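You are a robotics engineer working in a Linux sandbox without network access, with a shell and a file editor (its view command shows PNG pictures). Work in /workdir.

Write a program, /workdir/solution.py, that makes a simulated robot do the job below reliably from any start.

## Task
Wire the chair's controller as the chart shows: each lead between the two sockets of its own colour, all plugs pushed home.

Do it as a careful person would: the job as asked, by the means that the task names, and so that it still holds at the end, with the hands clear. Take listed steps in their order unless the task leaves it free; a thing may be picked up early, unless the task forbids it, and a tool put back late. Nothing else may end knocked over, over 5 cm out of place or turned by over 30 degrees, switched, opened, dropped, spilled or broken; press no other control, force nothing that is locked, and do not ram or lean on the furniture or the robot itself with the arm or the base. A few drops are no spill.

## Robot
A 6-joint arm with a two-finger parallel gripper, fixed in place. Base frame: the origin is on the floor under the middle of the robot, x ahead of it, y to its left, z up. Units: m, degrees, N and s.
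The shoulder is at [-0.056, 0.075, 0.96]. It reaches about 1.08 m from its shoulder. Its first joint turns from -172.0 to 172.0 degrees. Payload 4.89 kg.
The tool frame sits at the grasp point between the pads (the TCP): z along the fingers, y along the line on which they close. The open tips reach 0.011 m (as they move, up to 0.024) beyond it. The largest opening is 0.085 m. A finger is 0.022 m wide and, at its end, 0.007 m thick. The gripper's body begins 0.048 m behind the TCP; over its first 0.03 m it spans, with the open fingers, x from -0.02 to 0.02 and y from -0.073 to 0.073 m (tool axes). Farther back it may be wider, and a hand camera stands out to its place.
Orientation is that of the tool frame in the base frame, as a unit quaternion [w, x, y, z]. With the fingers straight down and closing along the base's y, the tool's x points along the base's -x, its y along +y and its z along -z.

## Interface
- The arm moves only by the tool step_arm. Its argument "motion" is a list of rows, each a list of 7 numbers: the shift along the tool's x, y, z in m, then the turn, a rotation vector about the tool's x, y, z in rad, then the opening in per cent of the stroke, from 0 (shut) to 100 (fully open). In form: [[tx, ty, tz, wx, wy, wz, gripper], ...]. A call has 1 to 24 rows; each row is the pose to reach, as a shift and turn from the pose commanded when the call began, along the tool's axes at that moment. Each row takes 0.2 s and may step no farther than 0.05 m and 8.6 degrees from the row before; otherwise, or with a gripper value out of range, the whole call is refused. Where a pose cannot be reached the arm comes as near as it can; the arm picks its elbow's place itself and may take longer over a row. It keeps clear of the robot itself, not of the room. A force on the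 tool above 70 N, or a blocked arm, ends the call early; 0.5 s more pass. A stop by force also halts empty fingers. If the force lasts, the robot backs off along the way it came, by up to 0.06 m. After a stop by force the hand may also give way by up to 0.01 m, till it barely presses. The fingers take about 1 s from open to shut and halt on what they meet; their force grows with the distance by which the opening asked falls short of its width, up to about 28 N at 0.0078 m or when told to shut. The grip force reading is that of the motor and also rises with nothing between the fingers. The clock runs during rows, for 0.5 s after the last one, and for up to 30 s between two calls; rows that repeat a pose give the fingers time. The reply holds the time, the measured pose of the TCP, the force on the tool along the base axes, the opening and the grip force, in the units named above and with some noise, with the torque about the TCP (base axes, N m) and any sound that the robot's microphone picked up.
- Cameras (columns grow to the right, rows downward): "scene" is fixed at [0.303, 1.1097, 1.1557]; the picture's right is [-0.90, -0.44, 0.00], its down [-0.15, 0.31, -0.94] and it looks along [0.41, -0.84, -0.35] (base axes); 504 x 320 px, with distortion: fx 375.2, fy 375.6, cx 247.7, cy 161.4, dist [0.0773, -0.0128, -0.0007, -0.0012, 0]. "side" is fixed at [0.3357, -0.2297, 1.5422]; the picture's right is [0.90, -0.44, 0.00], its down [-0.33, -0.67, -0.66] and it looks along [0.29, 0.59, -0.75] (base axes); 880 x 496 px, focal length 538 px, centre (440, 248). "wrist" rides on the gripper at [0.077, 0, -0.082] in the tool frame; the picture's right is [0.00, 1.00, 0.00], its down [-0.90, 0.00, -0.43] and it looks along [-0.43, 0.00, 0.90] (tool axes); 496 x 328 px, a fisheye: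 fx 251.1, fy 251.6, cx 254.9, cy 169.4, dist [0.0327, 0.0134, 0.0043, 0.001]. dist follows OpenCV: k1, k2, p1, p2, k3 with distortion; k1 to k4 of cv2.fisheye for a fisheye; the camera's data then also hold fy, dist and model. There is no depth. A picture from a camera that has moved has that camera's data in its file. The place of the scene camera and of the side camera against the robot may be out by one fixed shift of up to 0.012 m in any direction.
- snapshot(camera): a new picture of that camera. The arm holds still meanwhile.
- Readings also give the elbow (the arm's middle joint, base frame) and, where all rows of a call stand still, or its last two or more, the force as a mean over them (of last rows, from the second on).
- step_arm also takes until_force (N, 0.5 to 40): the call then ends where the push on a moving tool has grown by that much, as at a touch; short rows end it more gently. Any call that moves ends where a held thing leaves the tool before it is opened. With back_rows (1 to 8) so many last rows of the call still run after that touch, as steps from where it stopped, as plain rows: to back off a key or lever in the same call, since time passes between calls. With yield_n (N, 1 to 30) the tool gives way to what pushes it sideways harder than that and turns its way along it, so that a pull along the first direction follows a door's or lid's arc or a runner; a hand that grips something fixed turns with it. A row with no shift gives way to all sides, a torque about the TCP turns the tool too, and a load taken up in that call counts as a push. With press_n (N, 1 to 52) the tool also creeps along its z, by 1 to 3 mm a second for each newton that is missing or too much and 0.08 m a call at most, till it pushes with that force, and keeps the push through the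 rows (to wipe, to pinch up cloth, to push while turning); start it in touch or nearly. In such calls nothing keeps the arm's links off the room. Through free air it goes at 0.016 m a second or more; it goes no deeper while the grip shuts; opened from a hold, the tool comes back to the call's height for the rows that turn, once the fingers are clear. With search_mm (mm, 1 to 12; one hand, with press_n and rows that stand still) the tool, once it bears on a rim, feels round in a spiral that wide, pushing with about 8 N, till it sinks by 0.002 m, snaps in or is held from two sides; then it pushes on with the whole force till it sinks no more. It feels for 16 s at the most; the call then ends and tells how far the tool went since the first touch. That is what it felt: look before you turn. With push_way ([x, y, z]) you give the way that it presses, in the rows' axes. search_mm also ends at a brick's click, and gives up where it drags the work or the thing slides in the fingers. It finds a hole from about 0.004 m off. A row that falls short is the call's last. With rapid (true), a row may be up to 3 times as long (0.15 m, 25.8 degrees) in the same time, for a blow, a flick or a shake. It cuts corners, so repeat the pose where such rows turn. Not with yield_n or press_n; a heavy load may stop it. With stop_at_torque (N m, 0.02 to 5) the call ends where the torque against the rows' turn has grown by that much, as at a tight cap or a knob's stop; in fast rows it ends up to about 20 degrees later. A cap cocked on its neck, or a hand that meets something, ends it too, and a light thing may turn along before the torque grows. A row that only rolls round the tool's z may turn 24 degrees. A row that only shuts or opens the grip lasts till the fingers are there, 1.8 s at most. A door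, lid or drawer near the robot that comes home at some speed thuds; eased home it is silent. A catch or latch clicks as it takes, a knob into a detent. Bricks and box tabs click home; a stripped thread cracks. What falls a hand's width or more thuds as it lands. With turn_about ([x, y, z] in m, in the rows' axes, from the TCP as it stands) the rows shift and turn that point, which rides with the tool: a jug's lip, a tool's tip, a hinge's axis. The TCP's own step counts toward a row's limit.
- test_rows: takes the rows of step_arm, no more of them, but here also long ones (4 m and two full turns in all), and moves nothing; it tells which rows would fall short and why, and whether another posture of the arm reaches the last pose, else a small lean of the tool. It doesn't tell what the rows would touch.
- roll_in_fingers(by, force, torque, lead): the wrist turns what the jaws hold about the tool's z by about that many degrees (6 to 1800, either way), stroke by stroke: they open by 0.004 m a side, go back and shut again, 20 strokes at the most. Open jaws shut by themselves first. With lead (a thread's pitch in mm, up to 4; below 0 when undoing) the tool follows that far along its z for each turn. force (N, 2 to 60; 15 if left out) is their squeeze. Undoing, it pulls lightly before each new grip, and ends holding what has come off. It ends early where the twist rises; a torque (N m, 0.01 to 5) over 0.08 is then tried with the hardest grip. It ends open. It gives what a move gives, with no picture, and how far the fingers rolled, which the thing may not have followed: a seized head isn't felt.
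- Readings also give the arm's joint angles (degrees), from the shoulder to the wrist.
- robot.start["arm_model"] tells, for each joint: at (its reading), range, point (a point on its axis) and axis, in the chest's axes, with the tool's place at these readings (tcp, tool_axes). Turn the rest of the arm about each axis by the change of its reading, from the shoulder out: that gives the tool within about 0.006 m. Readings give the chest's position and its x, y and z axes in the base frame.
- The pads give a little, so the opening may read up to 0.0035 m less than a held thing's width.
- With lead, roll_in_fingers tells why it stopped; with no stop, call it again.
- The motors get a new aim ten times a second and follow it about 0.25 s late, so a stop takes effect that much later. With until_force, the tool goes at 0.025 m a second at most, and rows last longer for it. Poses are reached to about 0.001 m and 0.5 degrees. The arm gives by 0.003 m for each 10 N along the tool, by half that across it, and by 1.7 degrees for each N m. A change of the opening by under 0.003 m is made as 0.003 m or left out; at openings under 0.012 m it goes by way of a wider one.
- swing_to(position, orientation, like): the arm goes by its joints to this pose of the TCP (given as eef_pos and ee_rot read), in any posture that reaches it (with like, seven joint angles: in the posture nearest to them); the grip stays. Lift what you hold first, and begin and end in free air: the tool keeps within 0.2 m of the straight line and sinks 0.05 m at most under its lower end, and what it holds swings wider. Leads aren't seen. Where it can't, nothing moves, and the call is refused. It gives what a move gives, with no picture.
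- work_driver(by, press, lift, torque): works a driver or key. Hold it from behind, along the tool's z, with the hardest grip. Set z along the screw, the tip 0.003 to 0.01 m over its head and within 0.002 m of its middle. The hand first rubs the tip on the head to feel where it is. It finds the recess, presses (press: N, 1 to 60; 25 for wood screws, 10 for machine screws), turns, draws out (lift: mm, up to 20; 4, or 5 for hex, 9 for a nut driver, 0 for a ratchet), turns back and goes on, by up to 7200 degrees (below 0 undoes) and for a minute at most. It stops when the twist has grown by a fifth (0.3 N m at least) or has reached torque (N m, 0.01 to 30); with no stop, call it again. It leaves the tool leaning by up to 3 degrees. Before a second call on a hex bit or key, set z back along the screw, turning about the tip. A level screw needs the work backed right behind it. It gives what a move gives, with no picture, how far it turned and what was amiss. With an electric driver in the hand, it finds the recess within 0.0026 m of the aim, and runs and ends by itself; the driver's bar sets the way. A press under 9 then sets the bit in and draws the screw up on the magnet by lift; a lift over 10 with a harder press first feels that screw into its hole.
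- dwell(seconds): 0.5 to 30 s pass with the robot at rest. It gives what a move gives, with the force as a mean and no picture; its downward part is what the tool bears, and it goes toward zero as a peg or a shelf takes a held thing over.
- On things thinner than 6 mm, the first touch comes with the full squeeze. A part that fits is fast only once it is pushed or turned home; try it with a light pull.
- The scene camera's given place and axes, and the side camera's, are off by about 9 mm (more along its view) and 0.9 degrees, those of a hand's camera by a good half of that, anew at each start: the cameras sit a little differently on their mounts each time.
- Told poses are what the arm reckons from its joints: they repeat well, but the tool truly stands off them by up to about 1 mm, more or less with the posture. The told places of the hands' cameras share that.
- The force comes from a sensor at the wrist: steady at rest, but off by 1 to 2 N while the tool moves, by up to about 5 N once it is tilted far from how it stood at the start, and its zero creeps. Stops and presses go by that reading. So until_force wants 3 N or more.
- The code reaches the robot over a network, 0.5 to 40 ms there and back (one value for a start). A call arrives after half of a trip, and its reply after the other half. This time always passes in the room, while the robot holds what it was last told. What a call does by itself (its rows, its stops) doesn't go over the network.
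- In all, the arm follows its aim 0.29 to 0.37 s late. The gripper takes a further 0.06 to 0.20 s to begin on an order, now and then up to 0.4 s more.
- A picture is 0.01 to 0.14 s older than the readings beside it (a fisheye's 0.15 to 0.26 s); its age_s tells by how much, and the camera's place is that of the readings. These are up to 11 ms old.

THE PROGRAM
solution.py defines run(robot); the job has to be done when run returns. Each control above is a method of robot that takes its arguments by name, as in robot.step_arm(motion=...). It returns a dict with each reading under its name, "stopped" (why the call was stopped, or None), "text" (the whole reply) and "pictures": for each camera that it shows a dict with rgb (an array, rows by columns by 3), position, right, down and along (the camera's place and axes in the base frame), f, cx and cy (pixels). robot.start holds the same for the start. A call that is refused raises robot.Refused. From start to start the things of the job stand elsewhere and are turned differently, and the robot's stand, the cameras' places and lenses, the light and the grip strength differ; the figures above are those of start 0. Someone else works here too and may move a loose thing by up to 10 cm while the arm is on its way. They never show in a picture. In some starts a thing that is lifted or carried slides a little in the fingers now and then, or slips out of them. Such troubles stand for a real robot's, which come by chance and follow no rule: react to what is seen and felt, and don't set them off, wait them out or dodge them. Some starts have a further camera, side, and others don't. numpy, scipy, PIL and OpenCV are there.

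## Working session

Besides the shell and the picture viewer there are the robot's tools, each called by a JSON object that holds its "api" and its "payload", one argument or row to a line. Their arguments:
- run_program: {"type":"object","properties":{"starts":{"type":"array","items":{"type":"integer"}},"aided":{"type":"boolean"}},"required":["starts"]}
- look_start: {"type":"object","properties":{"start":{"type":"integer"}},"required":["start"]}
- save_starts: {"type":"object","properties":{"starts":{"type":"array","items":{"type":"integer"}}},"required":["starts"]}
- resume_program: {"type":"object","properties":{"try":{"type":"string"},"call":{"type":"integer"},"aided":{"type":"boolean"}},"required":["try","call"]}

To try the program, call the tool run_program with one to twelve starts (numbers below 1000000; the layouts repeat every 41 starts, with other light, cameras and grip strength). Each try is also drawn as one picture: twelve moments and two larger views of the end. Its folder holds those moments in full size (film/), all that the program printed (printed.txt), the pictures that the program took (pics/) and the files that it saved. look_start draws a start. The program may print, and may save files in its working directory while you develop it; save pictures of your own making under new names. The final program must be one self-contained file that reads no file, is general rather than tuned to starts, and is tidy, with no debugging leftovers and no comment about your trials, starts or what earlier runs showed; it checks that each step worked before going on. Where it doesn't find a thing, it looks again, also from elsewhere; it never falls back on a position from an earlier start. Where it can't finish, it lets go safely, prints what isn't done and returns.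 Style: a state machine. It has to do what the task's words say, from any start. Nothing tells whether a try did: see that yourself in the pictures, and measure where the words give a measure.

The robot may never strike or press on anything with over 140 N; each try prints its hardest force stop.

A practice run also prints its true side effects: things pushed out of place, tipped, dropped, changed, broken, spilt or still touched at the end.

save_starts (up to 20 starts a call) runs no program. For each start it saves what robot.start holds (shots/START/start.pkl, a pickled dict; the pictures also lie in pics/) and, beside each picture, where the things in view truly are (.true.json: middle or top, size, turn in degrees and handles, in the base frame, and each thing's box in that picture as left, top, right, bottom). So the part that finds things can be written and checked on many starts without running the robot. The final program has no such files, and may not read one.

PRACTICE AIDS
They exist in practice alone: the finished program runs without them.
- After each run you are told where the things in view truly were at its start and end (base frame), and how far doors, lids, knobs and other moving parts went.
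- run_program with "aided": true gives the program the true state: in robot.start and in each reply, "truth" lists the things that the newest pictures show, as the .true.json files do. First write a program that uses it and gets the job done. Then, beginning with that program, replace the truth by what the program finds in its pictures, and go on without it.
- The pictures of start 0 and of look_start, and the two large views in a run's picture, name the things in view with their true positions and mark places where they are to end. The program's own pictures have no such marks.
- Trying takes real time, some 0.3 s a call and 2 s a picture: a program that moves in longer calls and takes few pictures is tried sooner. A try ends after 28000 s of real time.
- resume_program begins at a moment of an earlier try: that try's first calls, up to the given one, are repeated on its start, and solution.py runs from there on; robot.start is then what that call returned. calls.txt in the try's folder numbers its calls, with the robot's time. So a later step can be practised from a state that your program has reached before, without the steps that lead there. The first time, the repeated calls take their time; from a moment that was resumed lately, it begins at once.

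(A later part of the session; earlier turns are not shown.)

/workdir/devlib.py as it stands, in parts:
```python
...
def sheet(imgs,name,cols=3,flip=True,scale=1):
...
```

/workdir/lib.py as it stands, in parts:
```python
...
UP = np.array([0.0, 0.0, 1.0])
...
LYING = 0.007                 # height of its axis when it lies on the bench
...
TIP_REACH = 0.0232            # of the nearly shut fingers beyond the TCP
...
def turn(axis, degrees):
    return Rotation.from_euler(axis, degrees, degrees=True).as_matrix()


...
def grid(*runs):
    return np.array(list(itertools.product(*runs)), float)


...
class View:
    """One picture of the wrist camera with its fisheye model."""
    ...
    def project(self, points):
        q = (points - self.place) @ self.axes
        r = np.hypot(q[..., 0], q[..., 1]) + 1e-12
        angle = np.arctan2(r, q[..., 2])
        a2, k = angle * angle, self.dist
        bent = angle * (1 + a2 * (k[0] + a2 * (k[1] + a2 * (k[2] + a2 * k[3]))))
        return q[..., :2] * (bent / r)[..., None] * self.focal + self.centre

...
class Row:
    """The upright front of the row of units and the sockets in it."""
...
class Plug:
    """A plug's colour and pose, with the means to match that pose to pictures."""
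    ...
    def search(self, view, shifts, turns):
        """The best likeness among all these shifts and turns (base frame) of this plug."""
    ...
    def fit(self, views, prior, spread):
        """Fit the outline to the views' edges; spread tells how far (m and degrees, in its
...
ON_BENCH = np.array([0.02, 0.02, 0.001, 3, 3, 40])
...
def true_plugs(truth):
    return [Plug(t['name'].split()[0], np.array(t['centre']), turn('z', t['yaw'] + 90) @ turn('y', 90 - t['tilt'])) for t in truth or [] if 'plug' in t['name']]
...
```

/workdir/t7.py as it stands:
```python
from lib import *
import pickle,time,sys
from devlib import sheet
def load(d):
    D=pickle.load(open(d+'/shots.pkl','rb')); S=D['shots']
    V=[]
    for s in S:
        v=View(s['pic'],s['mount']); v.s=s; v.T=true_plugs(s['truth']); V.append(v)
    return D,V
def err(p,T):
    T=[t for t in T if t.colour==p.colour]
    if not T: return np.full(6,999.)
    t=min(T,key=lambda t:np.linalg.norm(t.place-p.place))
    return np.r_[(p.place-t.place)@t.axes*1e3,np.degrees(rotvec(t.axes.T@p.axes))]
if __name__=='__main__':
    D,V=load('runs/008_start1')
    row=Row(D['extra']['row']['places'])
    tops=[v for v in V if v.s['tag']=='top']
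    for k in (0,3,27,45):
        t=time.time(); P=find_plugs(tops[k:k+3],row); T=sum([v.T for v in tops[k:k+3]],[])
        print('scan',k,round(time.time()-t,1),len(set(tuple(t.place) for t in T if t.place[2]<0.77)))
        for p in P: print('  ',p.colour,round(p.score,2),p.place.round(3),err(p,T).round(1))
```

```bash
cd /workdir && grep -h -A8 "# grasp.*'roll': -\?1" runs/01*/log.txt | grep -A7 "grasp" | grep "# grasp\|err \[.*\[0. 0. 0.\]" | cut -c1-130 | head; cat > t24.py <<'EOF'
from t7 import *
import glob
def rolled(seen,close,row,roll):
    h=(0.010*abs(np.sin(np.radians(roll)))+0.007*abs(np.cos(np.radians(roll))))
    sight=seen.place-close.place
    p=Plug(seen.colour,seen.place+sight*(row.bench+h-seen.place[2])/sight[2],turn('z',seen.heading)@turn('x',roll))
    p=p.search(close,grid(np.arange(-0.004,0.0041,0.002),np.arange(-0.002,0.0021,0.001),(0,))@turn('z',seen.heading).T,[turn('z',a) for a in (-6,0,6)])
    return p.fit([close],p,np.array([0.01,0.003,0.003,10,3,20]))
def roll_of(p): return np.degrees(np.arctan2(p.axes[2,1],p.axes[2,2]))
if __name__=='__main__':
  ims=[]
  for a in sys.argv[1:]:
   for d in sorted(glob.glob('runs/'+a)):
    D=pickle.load(open(d+'/shots.pkl','rb')); S=D['shots']; row=Row(D['extra']['row']['places'])
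    for k,s in enumerate(S):
        if s['tag']!='hover': continue
        tip=s['place']+TIP_REACH*s['axes'][:,2]-0.06*UP; T=true_plugs(s['truth'])
        if not T: continue
        t=min(T,key=lambda t:np.linalg.norm(t.place-tip))
        if np.linalg.norm(t.place-tip)>0.05: continue
        v=View(s['pic'],s['mount']); best=None
        for h in (t.heading,t.heading+180):
            p=Plug(t.colour,np.array([*t.place[:2],row.bench+LYING]),turn('z',h))
            shifts = grid(np.arange(-0.016, 0.021, 0.002), np.arange(-0.01, 0.011, 0.002), (0,)) @ turn('z', h).T
            p=p.search(v,shifts,[turn('z',a) for a in (-10,0,10)]); p=p.fit([v],p,ON_BENCH)
            if not best or p.score>best.score: best=p
        R=[rolled(best,v,row,r) for r in (-55,-30,30,55,90)]
        b=max(R,key=lambda p:p.score)
        if b.score>best.score-0.02 or t.place[2]>0.7495:
            print(d[5:],k,t.colour,'z %.3f'%t.place[2],'flat %.2f'%best.score,' '.join('%d:%.2f'%(roll_of(p),p.score) for p in R),'next',S[min(k+1,len(S)-1)]['tag'],S[min(k+1,len(S)-1)]['width'])
            ims.append(cv2.getRectSubPix(v.image,(80,90),tuple(map(float,v.project(t.place)))))
  sheet(ims[:40],'tmp/a.png',10,scale=1.5)
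EOF
python3 t24.py '018*' '017*' '014_start4*'
```

```text
  # grasp (np.float64(13.68), {'along': -0.009, 'lean': 41, 'yaw': -12, 'roll': -18, 'low': 0.0, 'high': 0.2})
018_start56 14 white z 0.747 flat 0.82 -57:0.71 -8:0.84 9:0.84 59:0.68 90:0.56 next grip 0.0201
018_start56 20 yellow z 0.747 flat 0.93 -53:0.72 -9:0.93 11:0.92 56:0.71 92:0.57 next grip 0.0201
018_start56 32 white z 0.747 flat 0.83 -54:0.72 -8:0.86 13:0.86 57:0.73 85:0.57 next grip 0.0201
018_start56 40 white z 0.747 flat 0.80 -54:0.71 -9:0.85 12:0.85 58:0.71 83:0.65 next grip 0.0201
018_start56 46 white z 0.751 flat 0.65 -52:0.58 -25:0.65 28:0.72 51:0.81 91:0.54 next cord 0.0039
018_start56 55 white z 0.747 flat 0.80 -53:0.69 -8:0.85 11:0.85 56:0.70 91:0.57 next grip 0.0201
018_start56 63 yellow z 0.747 flat 0.92 -54:0.73 -8:0.93 10:0.92 56:0.71 93:0.62 next grip 0.0201
018_start56 74 yellow z 0.747 flat 0.90 -53:0.71 -9:0.90 11:0.89 56:0.70 86:0.60 next grip 0.0201
018_start56 82 red z 0.747 flat 0.90 -53:0.72 -8:0.91 10:0.88 56:0.72 96:0.61 next grip 0.0201
018_start56 90 red z 0.747 flat 0.91 -52:0.72 -9:0.90 12:0.88 55:0.73 95:0.52 next grip 0.0201
018_start56 99 blue z 0.747 flat 0.95 -56:0.73 -9:0.93 10:0.93 57:0.73 93:0.56 next grip 0.0201
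018_start56 107 blue z 0.747 flat 0.95 -56:0.74 -6:0.94 8:0.93 58:0.73 87:0.59 next grip 0.0201
018_start56 132 green z 0.751 flat 0.82 -58:0.65 -22:0.74 18:0.74 56:0.70 93:0.51 next cord 0.0036
018_start57 14 red z 0.747 flat 0.93 -56:0.74 -6:0.93 7:0.93 57:0.73 94:0.59 next grip 0.02
018_start57 20 red z 0.747 flat 0.97 -55:0.77 -5:0.96 8:0.94 57:0.77 85:0.69 next grip 0.02
018_start57 26 green z 0.747 flat 0.97 -56:0.74 -5:0.96 7:0.95 60:0.75 85:0.68 next grip 0.02
018_start57 38 yellow z 0.747 flat 0.98 -55:0.76 -5:0.98 7:0.98 57:0.77 94:0.61 next grip 0.02
018_start57 54 white z 0.747 flat 0.87 -59:0.73 -6:0.88 8:0.87 58:0.73 90:0.54 next grip 0.02
018_start57 62 white z 0.747 flat 0.86 -59:0.73 -7:0.87 8:0.87 60:0.74 91:0.54 next grip 0.02
018_start57 70 red z 0.747 flat 0.91 -57:0.66 -6:0.91 9:0.89 57:0.70 94:0.50 next grip 0.02
018_start57 78 red z 0.747 flat 0.88 -56:0.66 -5:0.88 9:0.88 57:0.70 83:0.64 next cord 0.0044
018_start57 87 red z 0.747 flat 0.94 -55:0.77 -6:0.94 9:0.93 59:0.74 84:0.67 next grip 0.02
018_start57 95 blue z 0.747 flat 0.97 -55:0.76 -5:0.97 9:0.95 59:0.75 95:0.59 next grip 0.02
018_start57 103 blue z 0.747 flat 0.97 -55:0.76 -5:0.96 8:0.96 58:0.75 94:0.60 next grip 0.02
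018_start57 111 green z 0.747 flat 0.83 -56:0.63 -6:0.82 8:0.82 58:0.59 95:0.47 next cord 0.004
018_start57 120 green z 0.747 flat 0.96 -59:0.73 -7:0.93 6:0.94 60:0.75 91:0.67 next grip 0.02
018_start57 128 green z 0.748 flat 0.73 -51:0.62 -15:0.74 25:0.63 51:0.54 91:0.38 next cord 0.004
018_start57 137 green z 0.747 flat 0.98 -57:0.77 -7:0.97 7:0.97 59:0.77 94:0.56 next grip 0.02
018_start58 14 white z 0.747 flat 0.84 -61:0.74 -6:0.85 7:0.84 62:0.70 89:0.50 next grip 0.02
018_start58 20 white z 0.747 flat 0.85 -62:0.73 -7:0.85 5:0.86 60:0.74 89:0.55 next grip 0.02
018_start58 26 white z 0.749 flat 0.75 -59:0.72 -7:0.84 6:0.85 56:0.72 89:0.57 next grip 0.02
018_start58 34 white z 0.750 flat 0.53 -62:0.63 -32:0.53 30:0.58 80:0.87 89:0.91 next roll 0.014
018_start58 40 white z 0.751 flat 0.58 -83:0.91 -27:0.59 33:0.59 79:0.83 94:0.91 next roll 0.014
018_start58 46 green z 0.747 flat 0.99 -59:0.76 -7:0.99 6:0.99 57:0.78 98:0.70 next grip 0.02
018_start58 52 white z 0.753 flat 0.61 -45:0.67 -27:0.73 31:0.81 46:0.62 84:0.57 next cord 0.0036
018_start58 61 green z 0.749 flat 0.82 -58:0.69 -14:0.81 20:0.74 60:0.69 89:0.53 next grip 0.02
018_start58 69 green z 0.747 flat 0.80 -58:0.60 -7:0.79 7:0.81 59:0.69 93:0.48 next grip 0.02
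018_start58 75 green z 0.748 flat 0.82 -58:0.60 -8:0.82 7:0.83 57:0.70 93:0.58 next grip 0.02
018_start58 83 yellow z 0.747 flat 0.99 -56:0.79 -6:0.99 8:0.98 58:0.77 96:0.55 next grip 0.02
018_start58 91 yellow z 0.747 flat 0.98 -57:0.76 -6:0.98 6:0.97 57:0.77 86:0.60 next grip 0.02
018_start58 99 white z 0.750 flat 0.74 -46:0.80 -21:0.88 28:0.79 50:0.74 89:0.58 next grip 0.02
018_start58 107 red z 0.747 flat 0.95 -57:0.75 -6:0.94 7:0.94 57:0.76 94:0.48 next grip 0.02
018_start58 127 red z 0.774 flat 0.35 -58:0.58 -28:0.28 28:0.37 51:0.47 88:0.56 next top 0.0851
018_start58 149 red z 0.747 flat 0.96 -56:0.77 -6:0.94 6:0.95 58:0.75 94:0.57 next grip 0.02
018_start58 159 blue z 0.747 flat 0.99 -58:0.79 -6:0.98 5:0.98 57:0.77 85:0.65 next grip 0.02
018_start58 167 blue z 0.747 flat 0.98 -58:0.77 -5:0.97 6:0.97 57:0.78 85:0.60 next grip 0.02
018_start59 14 red z 0.747 flat 0.94 -57:0.73 -5:0.94 6:0.92 59:0.73 83:0.56 next grip 0.02
018_start59 20 red z 0.747 flat 0.92 -57:0.73 -5:0.93 7:0.91 59:0.73 85:0.59 next grip 0.02
018_start59 28 red z 0.747 flat 0.92 -57:0.73 -6:0.91 8:0.90 58:0.71 84:0.57 next grip 0.02
018_start59 34 red z 0.752 flat 0.65 -55:0.70 -29:0.75 35:0.79 40:0.80 95:0.63 next cord 0.0032
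018_start59 43 red z 0.752 flat 0.76 -55:0.75 -32:0.71 47:0.94 50:0.94 74:0.77 next roll 0.0148
018_start59 49 white z 0.747 flat 0.82 -59:0.73 -7:0.84 10:0.83 60:0.71 89:0.50 next grip 0.02
018_start59 55 white z 0.747 flat 0.83 -62:0.72 -7:0.84 7:0.84 60:0.72 88:0.52 next grip 0.02
018_start59 61 yellow z 0.747 flat 0.97 -57:0.73 -6:0.96 6:0.96 58:0.75 94:0.58 next grip 0.02
018_start59 69 yellow z 0.747 flat 0.95 -57:0.73 -7:0.94 7:0.94 57:0.74 86:0.54 next grip 0.02
018_start59 77 red z 0.752 flat 0.76 -57:0.75 -25:0.74 44:0.92 48:0.94 77:0.71 next badgrip 0.0239
018_start59 83 white z 0.747 flat 0.83 -60:0.75 -11:0.84 8:0.84 60:0.71 89:0.58 next grip 0.02
018_start59 91 white z 0.747 flat 0.84 -61:0.71 -6:0.85 5:0.85 60:0.71 89:0.57 next grip 0.02
018_start59 101 red z 0.752 flat 0.78 -56:0.75 -26:0.74 44:0.93 48:0.94 75:0.74 next cord 0.0032
018_start59 119 blue z 0.747 flat 0.98 -60:0.79 -3:0.97 5:0.97 62:0.76 80:0.64 next grip 0.02
018_start59 127 blue z 0.747 flat 0.97 -60:0.81 -4:0.96 9:0.94 59:0.80 95:0.75 next grip 0.02
018_start59 135 red z 0.752 flat 0.75 -56:0.73 -26:0.75 38:0.93 42:0.91 80:0.62 next badgrip 0.0244
018_start59 141 red z 0.752 flat 0.81 -57:0.73 -28:0.76 39:0.94 44:0.92 79:0.66 next top 0.0853
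018_start59 146 green z 0.747 flat 0.97 -58:0.77 -7:0.95 7:0.95 58:0.75 83:0.66 next grip 0.02
018_start59 156 green z 0.755 flat 0.29 -53:0.43 -32:0.35 28:0.28 57:0.21 97:0.20 next top 0.0848
018_start59 161 green z 0.755 flat 0.26 -50:0.34 -38:0.26 27:0.24 53:0.20 89:0.15 next top 0.0848
018_start59 166 green z 0.755 flat 0.27 -53:0.41 -33:0.33 29:0.28 53:0.20 94:0.16 next top 0.0848
018_start59 188 green z 0.751 flat 0.54 -56:0.31 -24:0.53 25:0.46 51:0.51 88:0.44 next grip 0.02
018_start59 196 red z 0.752 flat 0.86 -62:0.74 -24:0.78 39:0.96 43:0.96 100:0.63 next cord 0.0041
018_start59 205 red z 0.752 flat 0.74 -56:0.79 -24:0.75 36:0.93 40:0.92 73:0.72 next badgrip 0.0244
018_start59 211 red z 0.752 flat 0.75 -57:0.79 -27:0.76 36:0.93 40:0.92 74:0.71 next badgrip 0.0244
018_start59 217 red z 0.752 flat 0.76 -58:0.77 -26:0.76 37:0.94 41:0.92 87:0.62 next cord 0.0043
018_start59 226 red z 0.752 flat 0.78 -58:0.71 -27:0.76 33:0.94 37:0.94 84:0.55 next badgrip 0.0244
018_start59 232 red z 0.752 flat 0.74 -58:0.72 -25:0.75 34:0.94 39:0.92 74:0.74 next badgrip 0.0244
018_start59 238 red z 0.752 flat 0.74 -58:0.70 -28:0.74 34:0.93 38:0.92 78:0.64 next cord 0.0041
018_start59 247 red z 0.751 flat 0.75 -57:0.74 -26:0.76 32:0.94 37:0.94 70:0.75 next badgrip 0.0244
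018_start59 253 red z 0.752 flat 0.72 -59:0.74 -30:0.75 35:0.95 39:0.94 93:0.62 next badgrip 0.0244
018_start59 259 red z 0.752 flat 0.83 -55:0.77 -26:0.75 35:0.94 39:0.94 87:0.65 next cord 0.0041
018_start59 268 red z 0.752 flat 0.80 -57:0.72 -26:0.77 33:0.94 37:0.94 76:0.65 next badgrip 0.0244
018_start59 274 red z 0.752 flat 0.77 -59:0.73 -25:0.76 35:0.94 39:0.94 77:0.66 next badgrip 0.0244
018_start59 280 red z 0.752 flat 0.74 -57:0.72 -26:0.75 36:0.95 39:0.94 77:0.63 next cord 0.0041
018_start59 289 red z 0.752 flat 0.80 -55:0.78 -27:0.75 40:0.94 43:0.93 86:0.64 next badgrip 0.0239
018_start59 295 red z 0.752 flat 0.68 -55:0.77 -29:0.75 40:0.93 44:0.92 91:0.62 next badgrip 0.0239
018_start59 301 red z 0.752 flat 0.81 -54:0.79 -27:0.76 40:0.94 44:0.93 76:0.76 next cord 0.0032
018_start59 310 red z 0.752 flat 0.80 -55:0.77 -29:0.75 39:0.94 44:0.93 71:0.75 next badgrip 0.0244
018_start59 316 red z 0.752 flat 0.73 -57:0.78 -28:0.76 40:0.94 43:0.93 73:0.73 next badgrip 0.0239
018_start59 322 red z 0.752 flat 0.73 -57:0.77 -30:0.75 40:0.94 44:0.94 77:0.68 next cord 0.0041
018_start59 331 red z 0.752 flat 0.75 -56:0.75 -26:0.76 38:0.94 43:0.93 74:0.72 next badgrip 0.0239
018_start59 337 red z 0.752 flat 0.80 -55:0.79 -26:0.76 40:0.94 43:0.93 76:0.69 next badgrip 0.0239
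018_start59 343 red z 0.752 flat 0.67 -57:0.73 -27:0.76 38:0.95 43:0.94 79:0.65 next cord 0.0036
018_start59 352 red z 0.752 flat 0.74 -54:0.77 -29:0.74 42:0.94 46:0.94 73:0.76 next roll 0.0153
018_start59 358 red z 0.750 flat 0.29 -56:0.28 -32:0.27 27:0.27 56:0.26 89:0.28 next roll 0.014
018_start59 364 red z 0.759 flat 0.43 -55:0.56 -25:0.43 35:0.46 54:0.58 98:0.39 next cord 0.0036
018_start59 373 red z 0.755 flat 0.51 -57:0.48 -30:0.46 27:0.43 52:0.47 89:0.50 next cord 0.0036
017_start18 4 green z 0.758 flat 0.26 -54:0.27 -31:0.26 26:0.26 53:0.26 89:0.23 next top 0.0848
017_start18 9 green z 0.758 flat 0.27 -53:0.27 -30:0.26 30:0.22 54:0.23 90:0.20 next top 0.0848
017_start18 14 green z 0.758 flat 0.28 -54:0.28 -31:0.26 30:0.30 48:0.28 92:0.23 next top 0.0848
017_start18 36 green z 0.755 flat 0.47 -56:0.57 -32:0.58 30:0.52 51:0.53 93:0.51 next top 0.0851
017_start18 41 green z 0.755 flat 0.52 -53:0.56 -31:0.55 30:0.54 51:0.50 94:0.45 next cord 0.0036
017_start18 50 green z 0.761 flat 0.52 -46:0.56 -30:0.57 31:0.62 51:0.59 85:0.47 next cord 0.004
017_start18 59 green z 0.747 flat 0.90 -56:0.73 -7:0.92 8:0.88 57:0.71 92:0.53 next grip 0.0201
014_start41 14 yellow z 0.747 flat 0.94 -58:0.71 -9:0.94 6:0.94 54:0.71 92:0.60 next grip 0.02
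014_start41 22 yellow z 0.747 flat 0.96 -59:0.71 -10:0.93 3:0.95 54:0.74 91:0.59 next grip 0.02
014_start41 32 red z 0.747 flat 0.92 -58:0.72 -11:0.89 9:0.91 55:0.75 96:0.62 next grip 0.02
014_start41 40 red z 0.747 flat 0.95 -59:0.74 -8:0.94 6:0.95 54:0.76 95:0.59 next grip 0.02
014_start41 67 white z 0.747 flat 0.83 -63:0.70 -10:0.83 5:0.85 58:0.72 88:0.49 next grip 0.02
014_start41 75 white z 0.747 flat 0.80 -62:0.67 -11:0.81 6:0.83 56:0.69 92:0.56 next grip 0.02
014_start41 91 blue z 0.747 flat 0.95 -58:0.67 -8:0.93 11:0.93 55:0.72 90:0.58 next grip 0.02
014_start41 99 blue z 0.747 flat 0.95 -58:0.68 -8:0.93 9:0.93 55:0.69 90:0.57 next grip 0.02
014_start41 107 blue z 0.747 flat 0.95 -58:0.66 -9:0.93 17:0.90 53:0.71 92:0.65 next cord 0.0043
014_start41 113 blue z 0.747 flat 0.95 -57:0.69 -9:0.93 6:0.93 56:0.71 91:0.57 next grip 0.02
014_start42 14 yellow z 0.747 flat 0.96 -58:0.74 -5:0.95 5:0.95 58:0.72 91:0.60 next grip 0.02
014_start42 22 yellow z 0.747 flat 0.98 -57:0.75 -5:0.97 6:0.97 57:0.75 92:0.60 next grip 0.02
014_start42 30 red z 0.747 flat 0.95 -58:0.75 -5:0.96 6:0.93 60:0.74 83:0.71 next grip 0.02
014_start42 38 red z 0.747 flat 0.96 -56:0.76 -6:0.96 7:0.94 57:0.77 94:0.61 next grip 0.02
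014_start42 64 white z 0.747 flat 0.85 -59:0.71 -7:0.85 7:0.85 60:0.72 92:0.59 next grip 0.02
014_start42 72 white z 0.747 flat 0.81 -59:0.70 -9:0.83 9:0.84 59:0.71 88:0.55 next grip 0.02
014_start42 80 blue z 0.747 flat 0.97 -56:0.73 -7:0.96 7:0.96 57:0.77 94:0.60 next grip 0.02
014_start42 90 blue z 0.747 flat 0.97 -56:0.72 -5:0.96 7:0.96 57:0.71 89:0.53 next grip 0.02
014_start42 97 blue z 0.747 flat 0.98 -56:0.70 -5:0.96 7:0.96 57:0.70 90:0.58 next grip 0.02
014_start43 14 green z 0.747 flat 0.97 -61:0.74 -6:0.96 6:0.97 58:0.75 93:0.66 next grip 0.02
014_start43 24 green z 0.747 flat 0.98 -62:0.74 -6:0.97 5:0.97 57:0.74 93:0.65 next grip 0.02
014_start43 32 yellow z 0.748 flat 0.96 -58:0.72 -9:0.93 7:0.95 56:0.74 93:0.51 next grip 0.02
014_start43 40 yellow z 0.747 flat 0.97 -57:0.74 -8:0.96 6:0.97 55:0.75 82:0.61 next grip 0.02
014_start43 48 red z 0.747 flat 0.93 -60:0.71 -7:0.92 6:0.92 56:0.74 94:0.59 next grip 0.02
014_start43 56 red z 0.747 flat 0.93 -57:0.72 -7:0.92 7:0.92 58:0.73 95:0.56 next grip 0.02
014_start43 64 blue z 0.747 flat 0.97 -60:0.74 -7:0.96 5:0.97 58:0.77 93:0.57 next grip 0.02
014_start43 72 blue z 0.747 flat 0.97 -58:0.75 -7:0.96 5:0.95 56:0.77 93:0.63 next grip 0.02
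014_start43 80 white z 0.747 flat 0.82 -61:0.73 -9:0.82 12:0.81 58:0.73 90:0.52 next grip 0.02
014_start44 32 green z 0.747 flat 0.96 -57:0.77 -8:0.94 11:0.94 60:0.77 90:0.61 next grip 0.0199
014_start44 40 green z 0.747 flat 0.99 -57:0.77 -7:0.98 7:0.99 57:0.76 96:0.65 next grip 0.0199
014_start44 48 yellow z 0.747 flat 0.97 -56:0.76 -7:0.97 6:0.97 57:0.75 91:0.59 next grip 0.0199
014_start44 56 yellow z 0.747 flat 0.97 -57:0.76 -5:0.97 6:0.97 57:0.76 85:0.59 next grip 0.0199
014_start44 64 red z 0.747 flat 0.94 -57:0.76 -7:0.93 6:0.94 57:0.74 96:0.59 next grip 0.0199
014_start44 72 red z 0.747 flat 0.92 -59:0.73 -8:0.91 6:0.92 56:0.72 95:0.55 next grip 0.0199
014_start44 80 white z 0.747 flat 0.83 -60:0.71 -8:0.84 7:0.84 59:0.71 90:0.58 next grip 0.0199
014_start44 88 white z 0.747 flat 0.85 -59:0.73 -8:0.87 7:0.87 58:0.72 88:0.53 next grip 0.0199
014_start44 96 blue z 0.747 flat 0.97 -57:0.76 -5:0.97 6:0.96 59:0.75 93:0.63 next grip 0.0199
014_start44 104 blue z 0.747 flat 0.97 -54:0.76 -7:0.96 8:0.95 55:0.76 93:0.58 next grip 0.0199
014_start45 14 blue z 0.747 flat 0.99 -59:0.76 -4:0.98 5:0.97 59:0.76 96:0.68 next grip 0.02
014_start45 22 blue z 0.747 flat 0.98 -60:0.77 -4:0.97 3:0.97 60:0.76 102:0.72 next grip 0.02
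014_start45 30 green z 0.747 flat 0.98 -59:0.77 -6:0.98 6:0.97 60:0.75 95:0.67 next grip 0.02
014_start45 38 green z 0.747 flat 0.98 -59:0.76 -5:0.98 8:0.95 59:0.74 81:0.71 next grip 0.02
014_start45 46 white z 0.747 flat 0.83 -59:0.72 -8:0.84 8:0.83 59:0.70 90:0.52 next grip 0.02
014_start45 54 white z 0.747 flat 0.72 -54:0.64 -10:0.70 11:0.72 56:0.62 92:0.54 next cord 0.0035
014_start45 60 white z 0.747 flat 0.84 -59:0.70 -7:0.85 20:0.81 59:0.77 91:0.57 next grip 0.02
014_start45 68 yellow z 0.747 flat 0.96 -56:0.73 -7:0.96 7:0.96 56:0.75 95:0.61 next grip 0.02
014_start45 76 yellow z 0.747 flat 0.82 -56:0.69 -8:0.82 8:0.80 56:0.61 104:0.59 next cord 0.004
014_start45 82 yellow z 0.747 flat 0.96 -55:0.74 -7:0.96 7:0.95 55:0.74 96:0.63 next grip 0.02
014_start45 90 red z 0.747 flat 0.88 -59:0.73 -6:0.90 7:0.86 58:0.69 83:0.68 next grip 0.02
014_start45 98 red z 0.747 flat 0.94 -57:0.75 -5:0.94 6:0.92 59:0.73 83:0.61 next grip 0.02
014_start46 14 yellow z 0.747 flat 0.98 -56:0.75 -6:0.95 7:0.96 57:0.74 94:0.58 next grip 0.02
014_start46 22 yellow z 0.747 flat 0.97 -57:0.76 -7:0.96 5:0.97 56:0.77 94:0.61 next grip 0.02
014_start46 30 red z 0.747 flat 0.96 -58:0.76 -5:0.93 6:0.94 58:0.75 96:0.65 next grip 0.02
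014_start46 38 red z 0.747 flat 0.93 -58:0.74 -6:0.93 6:0.93 58:0.74 94:0.59 next grip 0.02
014_start46 46 blue z 0.747 flat 0.97 -57:0.77 -6:0.96 8:0.96 57:0.78 96:0.71 next grip 0.02
014_start46 54 blue z 0.747 flat 0.91 -58:0.74 -9:0.89 6:0.89 56:0.73 93:0.56 next grip 0.02
014_start46 62 white z 0.747 flat 0.83 -60:0.72 -6:0.84 8:0.83 61:0.71 89:0.53 next grip 0.02
014_start46 78 green z 0.747 flat 0.77 -56:0.63 -10:0.77 10:0.75 57:0.68 95:0.55 next cord 0.0036
014_start46 84 green z 0.747 flat 0.97 -55:0.79 -5:0.96 7:0.95 59:0.72 92:0.66 next grip 0.02
014_start46 92 green z 0.747 flat 0.96 -58:0.72 -7:0.95 9:0.94 57:0.73 92:0.52 next cord 0.0032
014_start46 98 green z 0.747 flat 0.96 -55:0.73 -9:0.94 8:0.94 58:0.72 94:0.54 next grip 0.02
```

View /workdir/tmp/a.png

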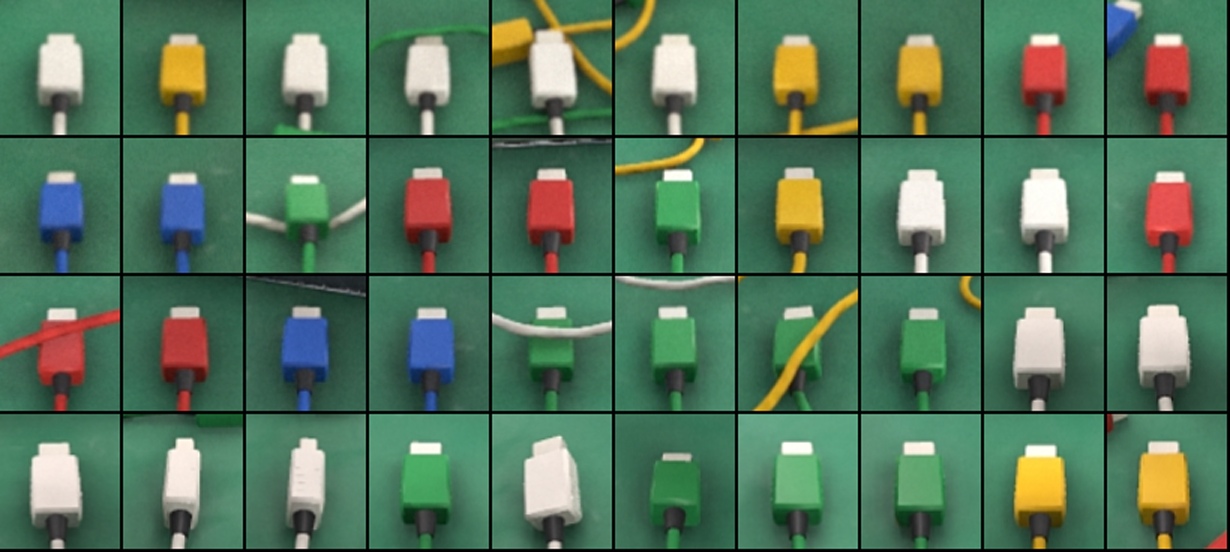

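```bash
cd /workdir && wc -l src/*.py && cat src/a_base.py
```

```text
   88 src/a_base.py
   68 src/b_view.py
  227 src/c_sockets.py
  298 src/d_plugs.py
  245 src/e_grasp.py
  118 src/f_arm.py
   48 src/y_debug.py
  475 src/z_job.py
 1567 total
"""Wire the chair's controller: plug every lead into the two sockets of its colour.

Only the wrist camera is used. The socket frames serve as landmarks that fix both the
sockets' places and the camera's true mount. Plugs are found by colour and located by
fitting a shape model. The job itself is the state machine in class Job.
"""
import itertools

import cv2
import numpy as np
from scipy import ndimage
from scipy.optimize import least_squares, linear_sum_assignment
from scipy.spatial.transform import Rotation

COLOURS = ('red', 'blue', 'yellow', 'green', 'white')
UP = np.array([0.0, 0.0, 1.0])

# The work, in metres.
BENCH_GUESS = 0.74            # rough height of the bench, for the first look only
SOCKET_HEIGHT = 0.0423        # socket axis over the bench
UNIT_HEIGHT = 0.085           # no unit stands taller over the bench
FRAME = (0.026, 0.022, 0.003)  # coloured frame round a socket: width, height, stroke
LABEL_FOOT = 0.0128           # where the label begins, over the socket's axis

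# A plug, in its own axes: x toward the nose, y to its left, z up, from the middle of its length.
BODY = np.array([[-0.020, -0.010, -0.007], [0.010, 0.010, 0.007]])
NOSE = np.array([[0.008, -0.007, -0.0045], [0.020, 0.007, 0.0045]])
ROUNDING = (0.0024, 0.0016)    # of the body's and the nose's edges
BOOT = np.array([[-0.020, 0.0045], [-0.030, 0.0031]])  # black cone behind the body: x, radius
CORD_RADIUS = 0.0024
PLUG_WIDTH = 0.020
PLUG_HEIGHT = 0.014
LYING = 0.007                 # height of its axis when it lies on the bench
SEATED = 0.010                # its middle stands this far before the front when it is home
NOSE_IN = 0.0088              # nearer to home than this, the nose is past the socket's rim
HOME_GAP = 0.0015             # a gap that the camera can tell from none
HOME_SKEW = 4                 # and such a skew, in degrees
CORD_LENGTH = 0.39            # from boot to boot

# The gripper, in metres.
STROKE = 0.085
FINGER_WIDTH = 0.022
FINGER_THICKNESS = 0.007
TIP_REACH = 0.0232            # of the nearly shut fingers beyond the TCP
SNAG = 4.5                    # force, in newtons, that tells of a lead caught on something


def unit(v):
    return v / (np.linalg.norm(v, axis=-1, keepdims=True) + 1e-12)


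def turn(axis, degrees):
    return Rotation.from_euler(axis, degrees, degrees=True).as_matrix()


def rotvec(R):
    return Rotation.from_matrix(R).as_rotvec()


def from_rotvec(w):
    return Rotation.from_rotvec(w).as_matrix()


def hand(heading, lean):
    """Tool axes with the fingers down, leaning forward; the camera is on the near side."""
    return turn('z', heading) @ turn('y', -lean) @ np.diag([-1.0, 1.0, -1.0])


def heading_of(direction):
    return float(np.degrees(np.arctan2(direction[1], direction[0])))




def wrapped(degrees):
    return (degrees + 180) % 360 - 180


def box_distance(points, box):
    """Distance of points from a box, less than zero inside it."""
    out = np.maximum(box[0] - points, points - box[1])
    return np.linalg.norm(np.maximum(out, 0), axis=-1) + np.minimum(out.max(-1), 0)


def grid(*runs):
    return np.array(list(itertools.product(*runs)), float)
```

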